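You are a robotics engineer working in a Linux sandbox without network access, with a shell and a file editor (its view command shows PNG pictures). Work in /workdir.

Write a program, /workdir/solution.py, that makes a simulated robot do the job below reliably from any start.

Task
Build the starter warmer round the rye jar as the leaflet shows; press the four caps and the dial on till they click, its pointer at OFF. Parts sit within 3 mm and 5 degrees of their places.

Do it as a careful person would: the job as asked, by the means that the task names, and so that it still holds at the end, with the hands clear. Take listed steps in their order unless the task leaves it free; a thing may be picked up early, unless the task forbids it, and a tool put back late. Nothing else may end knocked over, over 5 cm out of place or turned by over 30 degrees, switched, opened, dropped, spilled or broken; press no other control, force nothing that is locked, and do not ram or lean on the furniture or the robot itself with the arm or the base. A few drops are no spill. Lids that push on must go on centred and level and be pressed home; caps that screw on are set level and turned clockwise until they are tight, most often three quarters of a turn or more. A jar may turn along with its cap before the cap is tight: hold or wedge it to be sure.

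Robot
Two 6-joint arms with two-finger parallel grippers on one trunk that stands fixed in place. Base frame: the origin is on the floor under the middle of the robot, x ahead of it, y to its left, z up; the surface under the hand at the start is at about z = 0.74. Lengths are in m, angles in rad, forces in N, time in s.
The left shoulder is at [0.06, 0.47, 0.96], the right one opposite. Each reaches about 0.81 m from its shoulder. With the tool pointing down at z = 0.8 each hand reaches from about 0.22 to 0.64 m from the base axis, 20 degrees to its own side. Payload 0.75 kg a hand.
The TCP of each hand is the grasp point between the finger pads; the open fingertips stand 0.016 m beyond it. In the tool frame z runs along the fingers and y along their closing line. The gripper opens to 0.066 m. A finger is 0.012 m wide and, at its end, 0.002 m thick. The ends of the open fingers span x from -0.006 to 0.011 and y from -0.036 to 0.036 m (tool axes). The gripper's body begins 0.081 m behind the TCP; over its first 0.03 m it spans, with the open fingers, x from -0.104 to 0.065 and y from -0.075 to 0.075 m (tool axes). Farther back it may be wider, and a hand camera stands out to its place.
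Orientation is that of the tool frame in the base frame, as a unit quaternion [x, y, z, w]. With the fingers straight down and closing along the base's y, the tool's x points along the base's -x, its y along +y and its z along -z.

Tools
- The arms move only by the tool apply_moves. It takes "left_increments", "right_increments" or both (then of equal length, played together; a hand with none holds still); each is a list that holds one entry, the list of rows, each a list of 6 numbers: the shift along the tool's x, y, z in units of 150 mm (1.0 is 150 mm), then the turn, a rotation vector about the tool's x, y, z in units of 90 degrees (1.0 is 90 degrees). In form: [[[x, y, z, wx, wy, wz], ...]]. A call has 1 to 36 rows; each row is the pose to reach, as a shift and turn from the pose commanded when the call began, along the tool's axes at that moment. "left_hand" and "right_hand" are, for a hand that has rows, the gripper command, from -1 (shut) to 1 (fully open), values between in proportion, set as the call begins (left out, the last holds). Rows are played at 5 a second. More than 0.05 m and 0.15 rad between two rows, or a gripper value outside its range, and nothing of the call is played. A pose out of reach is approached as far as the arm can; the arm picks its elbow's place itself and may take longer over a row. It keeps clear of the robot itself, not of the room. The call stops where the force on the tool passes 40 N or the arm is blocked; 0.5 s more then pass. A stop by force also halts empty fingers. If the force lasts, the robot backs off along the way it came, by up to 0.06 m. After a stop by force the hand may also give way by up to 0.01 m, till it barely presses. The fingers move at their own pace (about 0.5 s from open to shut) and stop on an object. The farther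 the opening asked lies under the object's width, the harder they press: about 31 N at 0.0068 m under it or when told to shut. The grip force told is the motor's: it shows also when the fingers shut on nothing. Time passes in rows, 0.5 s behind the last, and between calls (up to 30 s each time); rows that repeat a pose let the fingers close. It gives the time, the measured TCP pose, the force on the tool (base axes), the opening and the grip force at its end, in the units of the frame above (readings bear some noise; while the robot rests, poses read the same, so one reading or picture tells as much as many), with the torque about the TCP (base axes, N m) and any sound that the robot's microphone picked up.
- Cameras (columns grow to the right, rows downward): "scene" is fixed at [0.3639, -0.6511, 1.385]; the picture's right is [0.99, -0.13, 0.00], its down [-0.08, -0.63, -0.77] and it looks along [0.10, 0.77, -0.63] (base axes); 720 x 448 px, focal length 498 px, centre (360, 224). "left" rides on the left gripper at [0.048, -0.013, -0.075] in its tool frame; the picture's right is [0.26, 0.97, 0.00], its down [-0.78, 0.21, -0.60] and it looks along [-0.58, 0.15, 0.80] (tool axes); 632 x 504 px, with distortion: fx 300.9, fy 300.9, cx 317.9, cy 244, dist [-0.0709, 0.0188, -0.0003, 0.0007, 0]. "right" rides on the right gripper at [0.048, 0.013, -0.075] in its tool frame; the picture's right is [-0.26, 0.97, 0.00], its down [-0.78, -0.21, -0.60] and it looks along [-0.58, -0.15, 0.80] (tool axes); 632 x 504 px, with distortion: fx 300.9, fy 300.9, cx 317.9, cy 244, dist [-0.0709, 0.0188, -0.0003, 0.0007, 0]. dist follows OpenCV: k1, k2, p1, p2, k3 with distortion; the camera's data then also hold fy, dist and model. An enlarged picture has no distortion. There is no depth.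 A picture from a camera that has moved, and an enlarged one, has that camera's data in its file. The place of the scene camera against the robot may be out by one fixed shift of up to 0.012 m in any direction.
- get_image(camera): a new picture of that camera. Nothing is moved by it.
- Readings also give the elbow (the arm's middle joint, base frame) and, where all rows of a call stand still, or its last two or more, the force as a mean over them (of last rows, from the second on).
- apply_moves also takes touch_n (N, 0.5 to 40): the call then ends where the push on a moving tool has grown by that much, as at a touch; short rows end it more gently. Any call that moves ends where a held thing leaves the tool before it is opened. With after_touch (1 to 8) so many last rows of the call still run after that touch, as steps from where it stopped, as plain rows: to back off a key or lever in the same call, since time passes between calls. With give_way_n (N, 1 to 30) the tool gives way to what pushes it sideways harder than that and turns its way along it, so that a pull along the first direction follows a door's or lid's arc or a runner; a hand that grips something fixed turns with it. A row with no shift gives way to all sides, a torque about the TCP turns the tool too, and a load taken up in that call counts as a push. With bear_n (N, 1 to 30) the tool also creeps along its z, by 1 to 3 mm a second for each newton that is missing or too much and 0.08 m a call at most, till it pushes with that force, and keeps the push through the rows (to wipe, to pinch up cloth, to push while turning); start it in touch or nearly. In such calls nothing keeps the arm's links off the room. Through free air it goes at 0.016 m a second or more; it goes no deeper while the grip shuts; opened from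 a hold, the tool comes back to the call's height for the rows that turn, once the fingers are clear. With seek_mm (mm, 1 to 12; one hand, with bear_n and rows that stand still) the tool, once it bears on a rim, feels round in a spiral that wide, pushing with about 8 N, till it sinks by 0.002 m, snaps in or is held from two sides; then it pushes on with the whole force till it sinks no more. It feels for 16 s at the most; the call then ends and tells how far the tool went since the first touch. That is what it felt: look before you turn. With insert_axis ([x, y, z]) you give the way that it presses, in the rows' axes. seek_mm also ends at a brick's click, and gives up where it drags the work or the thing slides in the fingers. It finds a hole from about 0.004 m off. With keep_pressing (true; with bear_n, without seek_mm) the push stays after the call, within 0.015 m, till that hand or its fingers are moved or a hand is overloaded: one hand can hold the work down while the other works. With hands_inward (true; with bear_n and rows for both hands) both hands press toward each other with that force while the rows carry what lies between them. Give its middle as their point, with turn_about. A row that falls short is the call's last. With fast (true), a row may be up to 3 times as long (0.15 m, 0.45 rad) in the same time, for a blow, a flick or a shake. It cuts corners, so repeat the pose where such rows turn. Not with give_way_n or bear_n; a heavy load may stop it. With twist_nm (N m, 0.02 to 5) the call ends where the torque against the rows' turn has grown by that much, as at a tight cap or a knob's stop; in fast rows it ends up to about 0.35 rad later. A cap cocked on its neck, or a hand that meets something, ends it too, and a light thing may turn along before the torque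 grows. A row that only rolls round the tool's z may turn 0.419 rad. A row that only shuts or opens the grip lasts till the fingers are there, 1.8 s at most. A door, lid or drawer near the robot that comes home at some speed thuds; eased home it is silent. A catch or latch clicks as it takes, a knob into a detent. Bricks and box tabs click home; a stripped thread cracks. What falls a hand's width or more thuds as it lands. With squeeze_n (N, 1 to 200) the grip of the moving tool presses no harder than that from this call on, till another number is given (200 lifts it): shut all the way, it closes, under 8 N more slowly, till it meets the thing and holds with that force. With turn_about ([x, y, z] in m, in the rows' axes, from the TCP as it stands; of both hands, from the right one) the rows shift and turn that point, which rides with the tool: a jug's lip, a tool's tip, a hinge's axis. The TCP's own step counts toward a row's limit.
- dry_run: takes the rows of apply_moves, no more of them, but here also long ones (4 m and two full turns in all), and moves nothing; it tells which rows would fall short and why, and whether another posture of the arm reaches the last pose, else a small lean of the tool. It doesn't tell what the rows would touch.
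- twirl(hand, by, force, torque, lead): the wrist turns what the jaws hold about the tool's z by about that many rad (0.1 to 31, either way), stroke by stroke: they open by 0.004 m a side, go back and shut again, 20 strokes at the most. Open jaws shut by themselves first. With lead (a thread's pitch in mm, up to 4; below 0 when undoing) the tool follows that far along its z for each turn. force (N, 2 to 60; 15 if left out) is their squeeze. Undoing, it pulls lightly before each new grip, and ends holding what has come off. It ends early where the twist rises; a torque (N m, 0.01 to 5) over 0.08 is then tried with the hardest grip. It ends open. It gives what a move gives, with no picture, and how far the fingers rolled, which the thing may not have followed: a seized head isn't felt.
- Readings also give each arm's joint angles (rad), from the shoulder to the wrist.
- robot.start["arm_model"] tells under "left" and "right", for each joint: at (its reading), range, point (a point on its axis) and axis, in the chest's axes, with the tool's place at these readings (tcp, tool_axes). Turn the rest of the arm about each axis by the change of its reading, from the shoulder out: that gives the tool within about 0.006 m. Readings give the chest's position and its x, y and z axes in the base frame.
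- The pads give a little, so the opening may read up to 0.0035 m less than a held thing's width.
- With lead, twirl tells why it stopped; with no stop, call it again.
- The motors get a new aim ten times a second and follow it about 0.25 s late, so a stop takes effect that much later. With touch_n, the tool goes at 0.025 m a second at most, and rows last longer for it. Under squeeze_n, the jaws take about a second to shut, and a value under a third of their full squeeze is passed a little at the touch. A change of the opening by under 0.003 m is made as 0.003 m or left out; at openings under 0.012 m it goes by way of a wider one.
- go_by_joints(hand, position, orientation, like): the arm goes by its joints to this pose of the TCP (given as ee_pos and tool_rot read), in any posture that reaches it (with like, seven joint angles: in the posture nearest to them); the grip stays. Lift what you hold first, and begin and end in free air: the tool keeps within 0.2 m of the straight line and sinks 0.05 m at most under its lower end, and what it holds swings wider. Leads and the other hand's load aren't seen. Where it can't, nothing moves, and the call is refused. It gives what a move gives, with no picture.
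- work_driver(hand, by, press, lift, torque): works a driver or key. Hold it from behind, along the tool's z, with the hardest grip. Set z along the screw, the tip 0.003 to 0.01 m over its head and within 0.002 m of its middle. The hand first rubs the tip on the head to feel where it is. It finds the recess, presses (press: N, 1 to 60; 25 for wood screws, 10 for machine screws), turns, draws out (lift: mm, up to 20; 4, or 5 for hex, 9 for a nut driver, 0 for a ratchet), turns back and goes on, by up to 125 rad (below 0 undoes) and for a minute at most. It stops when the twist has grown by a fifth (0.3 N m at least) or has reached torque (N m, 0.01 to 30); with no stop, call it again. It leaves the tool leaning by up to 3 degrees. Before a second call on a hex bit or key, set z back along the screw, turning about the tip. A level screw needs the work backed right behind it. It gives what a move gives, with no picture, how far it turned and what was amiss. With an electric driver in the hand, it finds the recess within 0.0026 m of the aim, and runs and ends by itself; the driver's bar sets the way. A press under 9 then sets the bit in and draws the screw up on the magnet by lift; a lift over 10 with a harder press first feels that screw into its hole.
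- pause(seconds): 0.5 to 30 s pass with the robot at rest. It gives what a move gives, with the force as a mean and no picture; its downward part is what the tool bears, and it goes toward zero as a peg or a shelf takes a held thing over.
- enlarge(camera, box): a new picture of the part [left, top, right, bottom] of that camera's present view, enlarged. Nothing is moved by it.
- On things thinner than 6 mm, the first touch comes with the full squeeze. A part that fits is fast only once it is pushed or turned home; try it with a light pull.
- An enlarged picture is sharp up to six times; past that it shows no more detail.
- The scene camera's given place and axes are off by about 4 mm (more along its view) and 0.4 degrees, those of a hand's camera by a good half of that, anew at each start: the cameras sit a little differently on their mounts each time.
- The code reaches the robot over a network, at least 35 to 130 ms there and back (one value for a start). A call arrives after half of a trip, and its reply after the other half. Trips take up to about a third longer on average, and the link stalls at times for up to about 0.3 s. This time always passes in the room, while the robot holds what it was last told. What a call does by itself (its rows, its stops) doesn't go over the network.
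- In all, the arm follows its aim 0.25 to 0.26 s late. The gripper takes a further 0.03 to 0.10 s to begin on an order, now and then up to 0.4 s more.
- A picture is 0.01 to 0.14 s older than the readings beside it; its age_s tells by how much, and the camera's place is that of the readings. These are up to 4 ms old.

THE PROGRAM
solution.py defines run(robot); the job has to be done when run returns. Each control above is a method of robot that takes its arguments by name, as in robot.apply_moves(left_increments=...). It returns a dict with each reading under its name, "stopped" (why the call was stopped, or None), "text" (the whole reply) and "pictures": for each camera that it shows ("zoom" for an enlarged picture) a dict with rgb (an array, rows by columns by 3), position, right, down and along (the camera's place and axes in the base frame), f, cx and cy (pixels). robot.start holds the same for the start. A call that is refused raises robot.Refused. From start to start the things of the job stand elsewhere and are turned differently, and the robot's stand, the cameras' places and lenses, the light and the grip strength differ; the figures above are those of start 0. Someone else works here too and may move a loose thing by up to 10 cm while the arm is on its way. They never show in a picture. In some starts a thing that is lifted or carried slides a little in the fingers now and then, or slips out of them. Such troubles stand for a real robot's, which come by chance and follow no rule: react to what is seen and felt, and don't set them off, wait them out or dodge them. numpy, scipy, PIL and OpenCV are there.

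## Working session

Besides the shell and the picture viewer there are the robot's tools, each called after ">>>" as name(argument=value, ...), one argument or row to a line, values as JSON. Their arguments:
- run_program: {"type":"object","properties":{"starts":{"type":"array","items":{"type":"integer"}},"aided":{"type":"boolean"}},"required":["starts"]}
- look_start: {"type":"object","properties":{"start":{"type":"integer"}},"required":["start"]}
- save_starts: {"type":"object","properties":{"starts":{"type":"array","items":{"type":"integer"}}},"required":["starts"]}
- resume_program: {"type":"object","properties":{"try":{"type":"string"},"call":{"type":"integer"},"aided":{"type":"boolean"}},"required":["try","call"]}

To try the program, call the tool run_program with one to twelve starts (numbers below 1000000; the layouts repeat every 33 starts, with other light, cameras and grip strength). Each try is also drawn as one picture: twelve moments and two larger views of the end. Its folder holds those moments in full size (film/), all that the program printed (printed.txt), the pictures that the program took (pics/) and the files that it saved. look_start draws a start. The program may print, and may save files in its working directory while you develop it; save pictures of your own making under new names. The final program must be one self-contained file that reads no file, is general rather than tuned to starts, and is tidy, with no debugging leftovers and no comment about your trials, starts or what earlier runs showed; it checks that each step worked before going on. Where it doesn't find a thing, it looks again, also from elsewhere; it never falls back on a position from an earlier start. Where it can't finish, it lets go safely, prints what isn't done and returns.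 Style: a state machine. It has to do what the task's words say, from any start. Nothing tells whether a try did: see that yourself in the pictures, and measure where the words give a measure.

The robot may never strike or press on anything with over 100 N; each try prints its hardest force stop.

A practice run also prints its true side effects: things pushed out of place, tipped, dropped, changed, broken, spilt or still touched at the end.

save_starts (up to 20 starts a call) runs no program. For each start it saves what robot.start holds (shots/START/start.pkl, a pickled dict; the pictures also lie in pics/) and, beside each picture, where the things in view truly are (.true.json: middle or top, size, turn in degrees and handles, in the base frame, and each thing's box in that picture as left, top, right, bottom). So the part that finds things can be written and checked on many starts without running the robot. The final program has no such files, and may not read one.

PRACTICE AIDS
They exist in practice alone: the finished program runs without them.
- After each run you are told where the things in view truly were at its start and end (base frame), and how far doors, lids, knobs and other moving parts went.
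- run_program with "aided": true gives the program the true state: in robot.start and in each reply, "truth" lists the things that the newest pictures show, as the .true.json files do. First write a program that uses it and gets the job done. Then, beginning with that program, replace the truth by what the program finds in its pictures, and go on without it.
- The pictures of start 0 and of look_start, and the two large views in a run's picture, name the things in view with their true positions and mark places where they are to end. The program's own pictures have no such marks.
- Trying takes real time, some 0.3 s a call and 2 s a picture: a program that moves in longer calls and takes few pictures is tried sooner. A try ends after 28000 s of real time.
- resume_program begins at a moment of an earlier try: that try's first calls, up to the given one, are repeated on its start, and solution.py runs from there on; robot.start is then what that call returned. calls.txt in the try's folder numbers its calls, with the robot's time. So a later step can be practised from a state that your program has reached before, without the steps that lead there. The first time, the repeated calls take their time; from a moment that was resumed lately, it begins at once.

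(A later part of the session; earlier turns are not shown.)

>>> run_program(
  starts=[85,66,67,68,69,70,71,72,73,74,75,76],
)

```text
start 85: the program ran to its end; ended at 1218 s after 1132 calls; force stops 0; side effects: none; picture: runs/035_start85/film.png
truly, at the start (base frame, m): warmer base middle [0.409, 0.075, 0.762], turned 90.0 degrees; heat plate middle [0.298, 0.312, 0.746], turned 0.0 degrees; rye starter jar middle [0.598, -0.282, 0.778], turned -31.0 degrees; corner post middle [0.37, 0.323, 0.813], turned -81.0 degrees; warmer pane middle [0.438, 0.218, 0.794], turned -91.0 degrees; corner post middle [0.419, 0.331, 0.813], turned -81.0 degrees; warmer pane middle [0.483, 0.217, 0.794], turned -91.0 degrees; corner post middle [0.469, 0.339, 0.813], turned -81.0 degrees; warmer pane middle [0.528, 0.217, 0.794], turned -91.0 degrees; corner post middle [0.518, 0.346, 0.813], turned -81.0 degrees; warmer pane middle [0.573, 0.216, 0.794], turned -91.0 degrees; top frame middle [0.454, -0.151, 0.744], turned -94.0 degrees; warmer lid middle [0.622, -0.076, 0.755], turned 177.0 degrees; post cap middle [0.459, -0.021, 0.746], turned 73.0 degrees; post cap middle [0.418, -0.056, 0.746], turned 89.0 degrees; post cap middle [0.297, -0.156, 0.746], turned 20.0 degrees
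truly, at the end (base frame, m): warmer base middle [0.385, 0.054, 0.762], turned 90.0 degrees; heat plate middle [0.357, 0.054, 0.779], turned -46.0 degrees; rye starter jar middle [0.356, 0.054, 0.823], turned 7.0 degrees; corner post middle [0.407, 0.104, 0.818], turned 180.0 degrees; warmer pane middle [0.356, 0.004, 0.821], turned 180.0 degrees; corner post middle [0.306, 0.004, 0.818], turned 180.0 degrees; warmer pane middle [0.406, 0.054, 0.821], turned -90.0 degrees; corner post middle [0.306, 0.104, 0.818], turned -90.0 degrees; warmer pane middle [0.306, 0.054, 0.821], turned -90.0 degrees; corner post middle [0.406, 0.003, 0.818], turned 180.0 degrees; warmer pane middle [0.356, 0.104, 0.821], turned 180.0 degrees; top frame middle [0.357, 0.054, 0.873], turned -90.0 degrees; warmer lid middle [0.356, 0.054, 0.886], turned -180.0 degrees; post cap middle [0.406, 0.003, 0.884], turned 104.0 degrees; post cap middle [0.306, 0.104, 0.884], turned 72.0 degrees; post cap middle [0.306, 0.004, 0.884], turned 50.0 degrees
@111 Setback: the cap is not where it was.
@281 Setback: the right arm was stopped: stopped in row 7 (right hand): the held thing left the tool; the commanded pose is now the mea
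@344 Setback: the post rack is not where it was.
@503 Setback: the post is not where it was.
@511 Setback: the post is not where it was.
@519 Setback: the post is not where it was.
@1132 The warmer is built.

start 66: the program ran to its end; ended at 1103 s after 1061 calls; force stops 0; side effects: none; picture: runs/035_start66/film.png
truly, at the start (base frame, m): warmer base middle [0.378, 0.064, 0.762], turned 93.0 degrees; heat plate middle [0.338, 0.223, 0.746], turned -98.0 degrees; rye starter jar middle [0.548, -0.014, 0.778], turned 30.0 degrees; corner post middle [0.446, 0.35, 0.813], turned -90.0 degrees; warmer pane middle [0.432, 0.239, 0.794], turned -94.0 degrees; corner post middle [0.496, 0.35, 0.813], turned -90.0 degrees; warmer pane middle [0.477, 0.236, 0.794], turned -94.0 degrees; corner post middle [0.546, 0.35, 0.813], turned -90.0 degrees; warmer pane middle [0.522, 0.233, 0.794], turned -94.0 degrees; corner post middle [0.596, 0.35, 0.813], turned -90.0 degrees; warmer pane middle [0.567, 0.23, 0.794], turned -94.0 degrees; top frame middle [0.449, -0.206, 0.744], turned 148.0 degrees; warmer lid middle [0.606, -0.122, 0.755], turned 71.0 degrees; post cap middle [0.294, -0.072, 0.746], turned -91.0 degrees; post cap middle [0.334, -0.049, 0.746], turned -169.0 degrees; post cap middle [0.333, -0.093, 0.746], turned -34.0 degrees
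truly, at the end (base frame, m): warmer base middle [0.378, 0.064, 0.762], turned 93.0 degrees; heat plate middle [0.35, 0.063, 0.779], turned -126.0 degrees; rye starter jar middle [0.349, 0.062, 0.823], turned 45.0 degrees; warmer pane middle [0.352, 0.013, 0.821], turned 3.0 degrees; corner post middle [0.397, 0.116, 0.818], turned -177.0 degrees; corner post middle [0.302, 0.011, 0.818], turned -177.0 degrees; warmer pane middle [0.3, 0.061, 0.821], turned -87.0 degrees; warmer pane middle [0.347, 0.113, 0.821], turned -177.0 degrees; top frame middle [0.35, 0.064, 0.873], turned 93.0 degrees; warmer lid middle [0.35, 0.063, 0.886], turned 93.0 degrees; post cap middle [0.397, 0.116, 0.884], turned -151.0 degrees; post cap middle [0.297, 0.111, 0.884], turned 178.0 degrees; post cap middle [0.402, 0.015, 0.884], turned 14.0 degrees; post cap middle [0.302, 0.011, 0.884], turned -15.0 degrees; heat dial middle [0.441, 0.103, 0.781], turned 92.0 degrees; starter tin middle [0.362, -0.38, 0.749], turned -90.0 degrees
@885 Setback: the base is not where it was.
@1061 The warmer is built.

start 67: the program ran to its end; ended at 1311 s after 1283 calls; force stops 0; side effects: none; picture: runs/035_start67/film.png
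truly, at the start (base frame, m): warmer base middle [0.434, -0.01, 0.762], turned -90.0 degrees; heat plate middle [0.591, 0.023, 0.746], turned -12.0 degrees; rye starter jar middle [0.507, -0.191, 0.778], turned -102.0 degrees; corner post middle [0.434, 0.305, 0.813], turned -88.0 degrees; warmer pane middle [0.453, 0.164, 0.794], turned -79.0 degrees; corner post middle [0.484, 0.307, 0.813], turned -88.0 degrees; warmer pane middle [0.497, 0.173, 0.794], turned -79.0 degrees; corner post middle [0.534, 0.31, 0.813], turned -88.0 degrees; warmer pane middle [0.541, 0.182, 0.794], turned -79.0 degrees; corner post middle [0.584, 0.312, 0.813], turned -88.0 degrees; warmer pane middle [0.585, 0.191, 0.794], turned -79.0 degrees; top frame middle [0.383, -0.219, 0.744], turned 107.0 degrees; warmer lid middle [0.684, -0.251, 0.755], turned 108.0 degrees; post cap middle [0.275, -0.132, 0.746], turned 72.0 degrees; post cap middle [0.257, -0.171, 0.746], turned 26.0 degrees; post cap middle [0.379, -0.341, 0.746], turned 61.0 degrees
truly, at the end (base frame, m): warmer base middle [0.335, 0.038, 0.762], turned -16.0 degrees; rye starter jar middle [0.342, 0.065, 0.823], turned -73.0 degrees; corner post middle [0.308, 0.127, 0.818], turned -105.0 degrees; warmer pane middle [0.391, 0.052, 0.821], turned -105.0 degrees; corner post middle [0.281, 0.03, 0.818], turned -106.0 degrees; warmer pane middle [0.329, 0.017, 0.821], turned -16.0 degrees; corner post middle [0.404, 0.1, 0.818], turned -106.0 degrees; warmer pane middle [0.356, 0.114, 0.821], turned -16.0 degrees; corner post middle [0.377, 0.004, 0.818], turned -106.0 degrees; warmer pane middle [0.295, 0.079, 0.821], turned 74.0 degrees; top frame middle [0.343, 0.066, 0.874], turned -106.0 degrees; warmer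 lid middle [0.343, 0.066, 0.887], turned 165.0 degrees; post cap middle [0.404, 0.1, 0.884], turned 116.0 degrees; post cap middle [0.281, 0.03, 0.884], turned -169.0 degrees; post cap middle [0.378, 0.003, 0.884], turned 1.0 degrees; post cap middle [0.308, 0.127, 0.884], turned -157.0 degrees
@208 Setback: the heat plate is not where it was.
@1283 The warmer is built.

start 68: the program ran to its end; ended at 1225 s after 1128 calls; force stops 0; side effects: none; picture: runs/035_start68/film.png
truly, at the start (base frame, m): warmer base middle [0.475, -0.015, 0.762], turned 175.0 degrees; heat plate middle [0.328, 0.247, 0.746], turned 86.0 degrees; rye starter jar middle [0.604, -0.098, 0.778], turned 1.0 degrees; corner post middle [0.438, 0.354, 0.813], turned -86.0 degrees; warmer pane middle [0.492, 0.173, 0.794], turned -64.0 degrees; corner post middle [0.488, 0.357, 0.813], turned -86.0 degrees; warmer pane middle [0.533, 0.193, 0.794], turned -64.0 degrees; corner post middle [0.538, 0.361, 0.813], turned -86.0 degrees; warmer pane middle [0.573, 0.212, 0.794], turned -64.0 degrees; corner post middle [0.588, 0.365, 0.813], turned -86.0 degrees; warmer pane middle [0.614, 0.232, 0.794], turned -64.0 degrees; top frame middle [0.455, -0.25, 0.744], turned -73.0 degrees; warmer lid middle [0.648, -0.248, 0.755], turned 11.0 degrees; post cap middle [0.347, -0.012, 0.746], turned -98.0 degrees; post cap middle [0.3, -0.116, 0.746], turned -23.0 degrees; post cap middle [0.369, -0.146, 0.746], turned -155.0 degrees
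truly, at the end (base frame, m): warmer base middle [0.359, 0.077, 0.762], turned 159.0 degrees; rye starter jar middle [0.349, 0.05, 0.823], turned 24.0 degrees; corner post middle [0.32, 0.115, 0.818], turned -111.0 degrees; warmer pane middle [0.396, 0.032, 0.821], turned 69.0 degrees; corner post middle [0.284, 0.021, 0.818], turned -111.0 degrees; warmer pane middle [0.331, 0.004, 0.821], turned -21.0 degrees; corner post middle [0.413, 0.079, 0.818], turned -111.0 degrees; warmer pane middle [0.367, 0.097, 0.821], turned -21.0 degrees; corner post middle [0.378, -0.015, 0.818], turned -111.0 degrees; warmer pane middle [0.302, 0.068, 0.821], turned 69.0 degrees; top frame middle [0.349, 0.05, 0.874], turned -111.0 degrees; warmer lid middle [0.349, 0.05, 0.887], turned 69.0 degrees; post cap middle [0.32, 0.115, 0.884], turned -164.0 degrees; post cap middle [0.413, 0.079, 0.884], turned 16.0 degrees; post cap middle [0.378, -0.015, 0.884], turned -147.0 degrees; post cap middle [0.284, 0.021, 0.884], turned -61.0 degrees
@1128 The warmer is built.

start 69: the program ran to its end; ended at 1570 s after 1380 calls; force stops 0; side effects: none; picture: runs/035_start69/film.png
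truly, at the start (base frame, m): warmer base middle [0.496, 0.053, 0.762], turned -88.0 degrees; heat plate middle [0.343, 0.099, 0.746], turned -85.0 degrees; rye starter jar middle [0.549, -0.214, 0.778], turned 86.0 degrees; corner post middle [0.325, 0.324, 0.813], turned -86.0 degrees; warmer pane middle [0.467, 0.225, 0.794], turned -101.0 degrees; corner post middle [0.375, 0.327, 0.813], turned -86.0 degrees; warmer pane middle [0.511, 0.216, 0.794], turned -101.0 degrees; corner post middle [0.425, 0.33, 0.813], turned -86.0 degrees; warmer pane middle [0.555, 0.208, 0.794], turned -101.0 degrees; corner post middle [0.475, 0.333, 0.813], turned -86.0 degrees; warmer pane middle [0.599, 0.199, 0.794], turned -101.0 degrees; top frame middle [0.444, -0.101, 0.744], turned -92.0 degrees; warmer lid middle [0.682, -0.264, 0.755], turned 147.0 degrees; post cap middle [0.301, 0.009, 0.746], turned -75.0 degrees; post cap middle [0.291, -0.047, 0.746], turned 113.0 degrees; post cap middle [0.294, -0.103, 0.746], turned 129.0 degrees
truly, at the end (base frame, m): warmer base middle [0.351, 0.034, 0.762], turned 4.0 degrees; heat plate middle [0.349, 0.062, 0.779], turned -81.0 degrees; rye starter jar middle [0.348, 0.062, 0.823], turned 120.0 degrees; corner post middle [0.295, 0.109, 0.818], turned -176.0 degrees; warmer pane middle [0.352, 0.012, 0.821], turned -176.0 degrees; corner post middle [0.395, 0.116, 0.818], turned -176.0 degrees; warmer pane middle [0.398, 0.067, 0.821], turned -86.0 degrees; corner post middle [0.302, 0.009, 0.818], turned -176.0 degrees; warmer pane middle [0.299, 0.059, 0.821], turned -86.0 degrees; corner post middle [0.402, 0.016, 0.818], turned -176.0 degrees; warmer pane middle [0.345, 0.113, 0.821], turned -176.0 degrees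; top frame middle [0.349, 0.063, 0.873], turned 94.0 degrees; warmer lid middle [0.349, 0.063, 0.886], turned -176.0 degrees; post cap middle [0.395, 0.116, 0.884], turned 70.0 degrees; post cap middle [0.402, 0.016, 0.884], turned 57.0 degrees; post cap middle [0.295, 0.109, 0.884], turned -158.0 degrees
@342 Setback: the dial is not where it was.
@356 Setback: the dial does not show from close by.
@368 Setback: the dial does not show from close by.
@1330 Setback: the right arm was stopped: stopped in row 4 (right hand): the held thing left the tool; the commanded pose is now the mea
@1380 The warmer is built.

start 70: the program ran to its end; ended at 1418 s after 1358 calls; force stops 0; side effects: none; picture: runs/035_start70/film.png
truly, at the start (base frame, m): warmer base middle [0.402, -0.031, 0.762], turned -98.0 degrees; heat plate middle [0.276, 0.116, 0.746], turned -115.0 degrees; rye starter jar middle [0.561, -0.334, 0.778], turned -60.0 degrees; corner post middle [0.284, 0.308, 0.813], turned -101.0 degrees; warmer pane middle [0.46, 0.177, 0.794], turned -102.0 degrees; corner post middle [0.333, 0.299, 0.813], turned -101.0 degrees; warmer pane middle [0.504, 0.167, 0.794], turned -102.0 degrees; corner post middle [0.382, 0.289, 0.813], turned -101.0 degrees; warmer pane middle [0.548, 0.158, 0.794], turned -102.0 degrees; corner post middle [0.431, 0.28, 0.813], turned -101.0 degrees; warmer pane middle [0.592, 0.149, 0.794], turned -102.0 degrees; top frame middle [0.392, -0.287, 0.744], turned 14.0 degrees; warmer lid middle [0.564, -0.219, 0.755], turned 145.0 degrees; post cap middle [0.248, -0.088, 0.746], turned 80.0 degrees; post cap middle [0.411, -0.165, 0.746], turned 154.0 degrees; post cap middle [0.289, -0.22, 0.746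], turned -149.0 degrees
truly, at the end (base frame, m): warmer base middle [0.34, 0.058, 0.762], turned -100.0 degrees; heat plate middle [0.369, 0.053, 0.779], turned -140.0 degrees; rye starter jar middle [0.368, 0.053, 0.823], turned -8.0 degrees; corner post middle [0.328, 0.111, 0.818], turned -100.0 degrees; warmer pane middle [0.417, 0.045, 0.821], turned 80.0 degrees; corner post middle [0.31, 0.013, 0.818], turned 170.0 degrees; warmer pane middle [0.36, 0.004, 0.821], turned 170.0 degrees; corner post middle [0.426, 0.094, 0.818], turned -100.0 degrees; corner post middle [0.409, -0.005, 0.818], turned -100.0 degrees; top frame middle [0.369, 0.053, 0.873], turned 170.0 degrees; warmer lid middle [0.369, 0.054, 0.886], turned 170.0 degrees; post cap middle [0.426, 0.094, 0.884], turned 114.0 degrees; post cap middle [0.409, -0.005, 0.884], turned 114.0 degrees; post cap middle [0.328, 0.111, 0.884], turned 142.0 degrees; post cap middle [0.31, 0.013, 0.884], turned 22.0 degrees; heat dial middle [0.271, 0.035, 0.781], turned -100.0 degrees
@1358 The warmer is built.

start 71: the program ran to its end; ended at 1472 s after 1373 calls; force stops 0; side effects: none; picture: runs/035_start71/film.png
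truly, at the start (base frame, m): warmer base middle [0.553, 0.032, 0.762], turned -95.0 degrees; heat plate middle [0.355, 0.027, 0.746], turned -158.0 degrees; rye starter jar middle [0.668, -0.113, 0.778], turned 150.0 degrees; corner post middle [0.507, 0.306, 0.813], turned -87.0 degrees; warmer pane middle [0.501, 0.189, 0.794], turned -88.0 degrees; corner post middle [0.557, 0.309, 0.813], turned -87.0 degrees; warmer pane middle [0.546, 0.191, 0.794], turned -88.0 degrees; corner post middle [0.607, 0.312, 0.813], turned -87.0 degrees; warmer pane middle [0.591, 0.193, 0.794], turned -88.0 degrees; corner post middle [0.656, 0.314, 0.813], turned -87.0 degrees; warmer pane middle [0.636, 0.195, 0.794], turned -88.0 degrees; top frame middle [0.537, -0.196, 0.744], turned -111.0 degrees; warmer lid middle [0.679, -0.217, 0.755], turned 7.0 degrees; post cap middle [0.416, -0.051, 0.746], turned -162.0 degrees; post cap middle [0.34, -0.096, 0.746], turned -99.0 degrees; post cap middle [0.352, -0.164, 0.746], turned -148.0 degrees
truly, at the end (base frame, m): warmer base middle [0.386, 0.037, 0.762], turned -1.0 degrees; heat plate middle [0.387, 0.065, 0.779], turned 156.0 degrees; rye starter jar middle [0.385, 0.066, 0.823], turned -150.0 degrees; corner post middle [0.436, 0.015, 0.818], turned 0.0 degrees; warmer pane middle [0.386, 0.015, 0.821], turned 179.0 degrees; corner post middle [0.336, 0.016, 0.818], turned 179.0 degrees; warmer pane middle [0.436, 0.065, 0.821], turned 90.0 degrees; corner post middle [0.437, 0.115, 0.818], turned -90.0 degrees; warmer pane middle [0.336, 0.066, 0.821], turned 90.0 degrees; corner post middle [0.337, 0.116, 0.818], turned 180.0 degrees; warmer pane middle [0.387, 0.116, 0.821], turned 179.0 degrees; top frame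 middle [0.386, 0.066, 0.873], turned 0.0 degrees; warmer lid middle [0.386, 0.067, 0.886], turned -1.0 degrees; post cap middle [0.437, 0.115, 0.884], turned 136.0 degrees; post cap middle [0.337, 0.116, 0.884], turned -163.0 degrees; post cap middle [0.336, 0.016, 0.884], turned 166.0 degrees
@220 Setback: the base is not where it was.
@1373 The warmer is built.

start 72: the program ran to its end; ended at 1617 s after 1587 calls; force stops 0; side effects: none; picture: runs/035_start72/film.png
truly, at the start (base frame, m): warmer base middle [0.486, 0.114, 0.762], turned -104.0 degrees; heat plate middle [0.314, 0.09, 0.746], turned -112.0 degrees; rye starter jar middle [0.583, -0.056, 0.778], turned 173.0 degrees; corner post middle [0.521, 0.394, 0.813], turned -82.0 degrees; warmer pane middle [0.475, 0.283, 0.794], turned -87.0 degrees; corner post middle [0.57, 0.401, 0.813], turned -82.0 degrees; warmer pane middle [0.52, 0.285, 0.794], turned -87.0 degrees; corner post middle [0.62, 0.407, 0.813], turned -82.0 degrees; warmer pane middle [0.565, 0.288, 0.794], turned -87.0 degrees; corner post middle [0.67, 0.414, 0.813], turned -82.0 degrees; warmer pane middle [0.61, 0.291, 0.794], turned -87.0 degrees; top frame middle [0.429, -0.077, 0.744], turned -126.0 degrees; warmer lid middle [0.676, -0.203, 0.755], turned -95.0 degrees; post cap middle [0.312, -0.029, 0.746], turned -96.0 degrees; post cap middle [0.276, -0.077, 0.746], turned -131.0 degrees; post cap middle [0.277, -0.019, 0.746], turned -90.0 degrees
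truly, at the end (base frame, m): warmer base middle [0.343, 0.088, 0.762], turned 179.0 degrees; rye starter jar middle [0.342, 0.06, 0.823], turned -172.0 degrees; corner post middle [0.291, 0.011, 0.818], turned 179.0 degrees; warmer pane middle [0.341, 0.01, 0.821], turned 179.0 degrees; corner post middle [0.391, 0.009, 0.818], turned 179.0 degrees; warmer pane middle [0.392, 0.059, 0.821], turned -91.0 degrees; corner post middle [0.393, 0.109, 0.818], turned -91.0 degrees; warmer pane middle [0.292, 0.061, 0.821], turned -91.0 degrees; corner post middle [0.293, 0.111, 0.818], turned 179.0 degrees; warmer pane middle [0.343, 0.11, 0.821], turned -1.0 degrees; top frame middle [0.342, 0.06, 0.873], turned 179.0 degrees; warmer lid middle [0.341, 0.06, 0.886], turned -91.0 degrees; post cap middle [0.293, 0.111, 0.884], turned -172.0 degrees; post cap middle [0.291, 0.011, 0.884], turned -76.0 degrees; post cap middle [0.393, 0.109, 0.884], turned -1.0 degrees; post cap middle [0.391, 0.009, 0.884], turned 30.0 degrees
@1144 Setback: the pane does not go into its place.
@1587 The warmer is built.

start 73: the program ran to its end; ended at 1680 s after 1493 calls; force stops 0; side effects: none; picture: runs/035_start73/film.png
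truly, at the start (base frame, m): warmer base middle [0.447, 0.054, 0.762], turned -88.0 degrees; heat plate middle [0.335, 0.209, 0.746], turned -38.0 degrees; rye starter jar middle [0.649, 0.09, 0.778], turned -85.0 degrees; corner post middle [0.48, 0.346, 0.813], turned -84.0 degrees; warmer pane middle [0.454, 0.23, 0.794], turned -90.0 degrees; corner post middle [0.529, 0.352, 0.813], turned -84.0 degrees; warmer pane middle [0.499, 0.23, 0.794], turned -90.0 degrees; corner post middle [0.579, 0.358, 0.813], turned -84.0 degrees; warmer pane middle [0.544, 0.23, 0.794], turned -90.0 degrees; corner post middle [0.629, 0.363, 0.813], turned -84.0 degrees; warmer pane middle [0.589, 0.229, 0.794], turned -90.0 degrees; top frame middle [0.442, -0.115, 0.744], turned -90.0 degrees; warmer lid middle [0.638, -0.094, 0.755], turned -2.0 degrees; post cap middle [0.31, 0.051, 0.746], turned -66.0 degrees; post cap middle [0.28, -0.076, 0.746], turned -10.0 degrees; post cap middle [0.302, -0.178, 0.746], turned -79.0 degrees
truly, at the end (base frame, m): warmer base middle [0.368, 0.052, 0.762], turned -93.0 degrees; rye starter jar middle [0.395, 0.051, 0.823], turned -147.0 degrees; corner post middle [0.444, -0.003, 0.818], turned -3.0 degrees; warmer pane middle [0.446, 0.048, 0.821], turned -93.0 degrees; corner post middle [0.344, 0.003, 0.818], turned 177.0 degrees; warmer pane middle [0.347, 0.053, 0.821], turned -93.0 degrees; corner post middle [0.449, 0.098, 0.818], turned -93.0 degrees; warmer pane middle [0.399, 0.1, 0.821], turned -3.0 degrees; corner post middle [0.349, 0.103, 0.818], turned 177.0 degrees; warmer pane middle [0.394, 0.0, 0.821], turned -3.0 degrees; top frame middle [0.396, 0.05, 0.874], turned -3.0 degrees; warmer lid middle [0.397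, 0.05, 0.887], turned -2.0 degrees; post cap middle [0.449, 0.098, 0.884], turned 5.0 degrees; post cap middle [0.348, 0.103, 0.884], turned -58.0 degrees; post cap middle [0.344, 0.003, 0.884], turned -2.0 degrees; post cap middle [0.444, -0.003, 0.884], turned -103.0 degrees
@140 Setback: the left arm cannot reach [0.683 0.16  0.762].
@354 Setback: the base is not where it was.
@402 Setback: the base is not where it was.
@566 Setback: the heat plate is not where it was.
@1493 The warmer is built.

start 74: the program ran to its end; ended at 1494 s after 1279 calls; force stops 0; side effects: none; picture: runs/035_start74/film.png
truly, at the start (base frame, m): warmer base middle [0.429, 0.088, 0.762], turned -87.0 degrees; heat plate middle [0.28, 0.219, 0.746], turned -24.0 degrees; rye starter jar middle [0.585, -0.025, 0.778], turned -37.0 degrees; corner post middle [0.39, 0.343, 0.813], turned -91.0 degrees; warmer pane middle [0.411, 0.236, 0.794], turned -90.0 degrees; corner post middle [0.44, 0.342, 0.813], turned -91.0 degrees; warmer pane middle [0.456, 0.236, 0.794], turned -90.0 degrees; corner post middle [0.49, 0.341, 0.813], turned -91.0 degrees; warmer pane middle [0.501, 0.236, 0.794], turned -90.0 degrees; corner post middle [0.54, 0.34, 0.813], turned -91.0 degrees; warmer pane middle [0.546, 0.236, 0.794], turned -90.0 degrees; top frame middle [0.426, -0.28, 0.744], turned -100.0 degrees; warmer lid middle [0.425, -0.08, 0.755], turned -125.0 degrees; post cap middle [0.282, -0.01, 0.746], turned -113.0 degrees; post cap middle [0.268, 0.071, 0.746], turned 70.0 degrees; post cap middle [0.274, -0.151, 0.746], turned -55.0 degrees
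truly, at the end (base frame, m): warmer base middle [0.332, 0.099, 0.762], turned -148.0 degrees; heat plate middle [0.347, 0.075, 0.779], turned -51.0 degrees; rye starter jar middle [0.347, 0.075, 0.823], turned -20.0 degrees; corner post middle [0.278, 0.091, 0.818], turned -58.0 degrees; corner post middle [0.363, 0.144, 0.818], turned -148.0 degrees; corner post middle [0.332, 0.006, 0.818], turned -148.0 degrees; warmer pane middle [0.305, 0.048, 0.821], turned -58.0 degrees; warmer pane middle [0.321, 0.118, 0.821], turned 33.0 degrees; top frame middle [0.347, 0.075, 0.873], turned -148.0 degrees; warmer lid middle [0.348, 0.077, 0.886], turned -58.0 degrees; post cap middle [0.332, 0.006, 0.884], turned 10.0 degrees; post cap middle [0.416, 0.06, 0.884], turned 123.0 degrees; post cap middle [0.278, 0.091, 0.884], turned 112.0 degrees; post cap middle [0.363, 0.144, 0.884], turned -129.0 degrees; heat dial middle [0.268, 0.135, 0.781], turned -147.0 degrees; green mailer left inner wall middle [0.352, -0.473, 0.741], turned to 0.0 degrees (shut 90.0, open 0.0)
truly, parts that move: green mailer left inner wall turns from 90 (shut) to 0 (open) degrees: 0 at the start, 0 to 0 on the way, 0 at the end
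@341 Setback: the dial does not sit right.
@1279 The warmer is built.

start 75: the program ran to its end; ended at 1514 s after 1379 calls; force stops 0; side effects: none; picture: runs/035_start75/film.png
truly, at the start (base frame, m): warmer base middle [0.473, 0.075, 0.762], turned -90.0 degrees; heat plate middle [0.38, 0.225, 0.746], turned -44.0 degrees; rye starter jar middle [0.575, -0.057, 0.778], turned 87.0 degrees; corner post middle [0.418, 0.366, 0.813], turned -89.0 degrees; warmer pane middle [0.53, 0.225, 0.794], turned -91.0 degrees; corner post middle [0.468, 0.366, 0.813], turned -89.0 degrees; warmer pane middle [0.575, 0.224, 0.794], turned -91.0 degrees; corner post middle [0.518, 0.367, 0.813], turned -89.0 degrees; warmer pane middle [0.62, 0.223, 0.794], turned -91.0 degrees; corner post middle [0.568, 0.368, 0.813], turned -89.0 degrees; warmer pane middle [0.665, 0.222, 0.794], turned -91.0 degrees; top frame middle [0.447, -0.107, 0.744], turned -74.0 degrees; warmer lid middle [0.641, -0.191, 0.755], turned -151.0 degrees; post cap middle [0.34, 0.031, 0.746], turned -134.0 degrees; post cap middle [0.326, -0.051, 0.746], turned 82.0 degrees; post cap middle [0.325, -0.234, 0.746], turned -15.0 degrees
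truly, at the end (base frame, m): warmer base middle [0.337, 0.037, 0.762], turned 4.0 degrees; rye starter jar middle [0.335, 0.064, 0.823], turned 107.0 degrees; warmer pane middle [0.339, 0.015, 0.821], turned 4.0 degrees; corner post middle [0.382, 0.119, 0.818], turned -176.0 degrees; warmer pane middle [0.385, 0.069, 0.821], turned -86.0 degrees; corner post middle [0.289, 0.012, 0.818], turned -176.0 degrees; warmer pane middle [0.285, 0.062, 0.821], turned 94.0 degrees; corner post middle [0.389, 0.019, 0.818], turned -176.0 degrees; warmer pane middle [0.332, 0.115, 0.821], turned -176.0 degrees; top frame middle [0.336, 0.066, 0.873], turned -87.0 degrees; warmer lid middle [0.336, 0.065, 0.886], turned -87.0 degrees; post cap middle [0.289, 0.012, 0.884], turned -84.0 degrees; post cap middle [0.282, 0.112, 0.884], turned 15.0 degrees; post cap middle [0.382, 0.119, 0.884], turned -71.0 degrees; post cap middle [0.389, 0.019, 0.884], turned -50.0 degrees; heat dial middle [0.376, -0.025, 0.781], turned 4.0 degrees
@1379 The warmer is built.

start 76: the program ran to its end; ended at 1558 s after 1509 calls; force stops 0; side effects: none; picture: runs/035_start76/film.png
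truly, at the start (base frame, m): warmer base middle [0.44, 0.172, 0.762], turned -87.0 degrees; heat plate middle [0.272, 0.265, 0.746], turned -17.0 degrees; rye starter jar middle [0.594, 0.056, 0.778], turned 177.0 degrees; corner post middle [0.418, 0.459, 0.813], turned -88.0 degrees; warmer pane middle [0.512, 0.335, 0.794], turned -97.0 degrees; corner post middle [0.468, 0.461, 0.813], turned -88.0 degrees; warmer pane middle [0.556, 0.329, 0.794], turned -97.0 degrees; corner post middle [0.518, 0.462, 0.813], turned -88.0 degrees; warmer pane middle [0.601, 0.324, 0.794], turned -97.0 degrees; corner post middle [0.568, 0.464, 0.813], turned -88.0 degrees; warmer pane middle [0.646, 0.318, 0.794], turned -97.0 degrees; top frame middle [0.441, -0.029, 0.744], turned 2.0 degrees; warmer lid middle [0.555, -0.166, 0.755], turned 20.0 degrees; post cap middle [0.306, 0.113, 0.746], turned -34.0 degrees; post cap middle [0.331, 0.015, 0.746], turned 39.0 degrees; post cap middle [0.379, 0.067, 0.746], turned -4.0 degrees
truly, at the end (base frame, m): warmer base middle [0.366, 0.101, 0.762], turned 177.0 degrees; corner post middle [0.317, 0.125, 0.818], turned 177.0 degrees; corner post middle [0.417, 0.119, 0.818], turned -93.0 degrees; corner post middle [0.311, 0.025, 0.818], turned 177.0 degrees; warmer pane middle [0.314, 0.076, 0.821], turned -93.0 degrees; corner post middle [0.411, 0.019, 0.818], turned 177.0 degrees; warmer pane middle [0.367, 0.122, 0.821], turned 177.0 degrees; top frame middle [0.364, 0.072, 0.873], turned 87.0 degrees; warmer lid middle [0.363, 0.073, 0.886], turned 86.0 degrees; post cap middle [0.412, 0.019, 0.884], turned -64.0 degrees; post cap middle [0.317, 0.125, 0.884], turned -69.0 degrees; post cap middle [0.311, 0.025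, 0.884], turned 7.0 degrees; post cap middle [0.417, 0.119, 0.884], turned -146.0 degrees; heat dial middle [0.335, 0.167, 0.781], turned 177.0 degrees; green mailer left front ear middle [0.32, -0.446, 0.741], turned to -0.0 degrees (shut 90.0, open 0.0); green mailer left outer wall middle [0.402, -0.437, 0.741], turned to -0.0 degrees (shut 90.0, open 0.0)
truly, parts that move: green mailer left front ear turns from 90 (shut) to 0 (open) degrees: -0 at the start, -0 to -0 on the way, -0 at the end; green mailer left outer wall turns from 90 (shut) to 0 (open) degrees: -0 at the start, -0 to -0 on the way, -0 at the end
@495 Setback: the jar does not sit right.
@535 Setback: the jar does not sit right.
@1378 Setback: the cap does not go into its place.
@1509 The warmer is built.
```

```bash
cd /workdir; ls; wc -l src/*.py; cat build.py; mkdir -p bak; cp -r src bak/src_035; ls bak
```

```text
bak
build.py
dev.py
exp
lab.py
mont.py
pics
plot.py
resume.txt
runs
shots
solution.py
src
start0
tmp
tools.py
   202 src/a_head.py
   281 src/b_arm.py
   311 src/c_view.py
   382 src/d_parts.py
   319 src/e_bench.py
   334 src/f_plan.py
   227 src/g_hands.py
   254 src/h_job.py
  2310 total
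import sys,glob
src=''.join(open(f).read() for f in sorted(glob.glob('/workdir/src/*.py')))
if sys.argv[1]!='final':
    src+=open('/workdir/dev.py').read()+'\n'+open(sys.argv[1]).read()
open('/workdir/solution.py','w').write(src)
compile(src,'solution.py','exec'); print(len(src.split('\n')),'lines')
src_032
src_035
```

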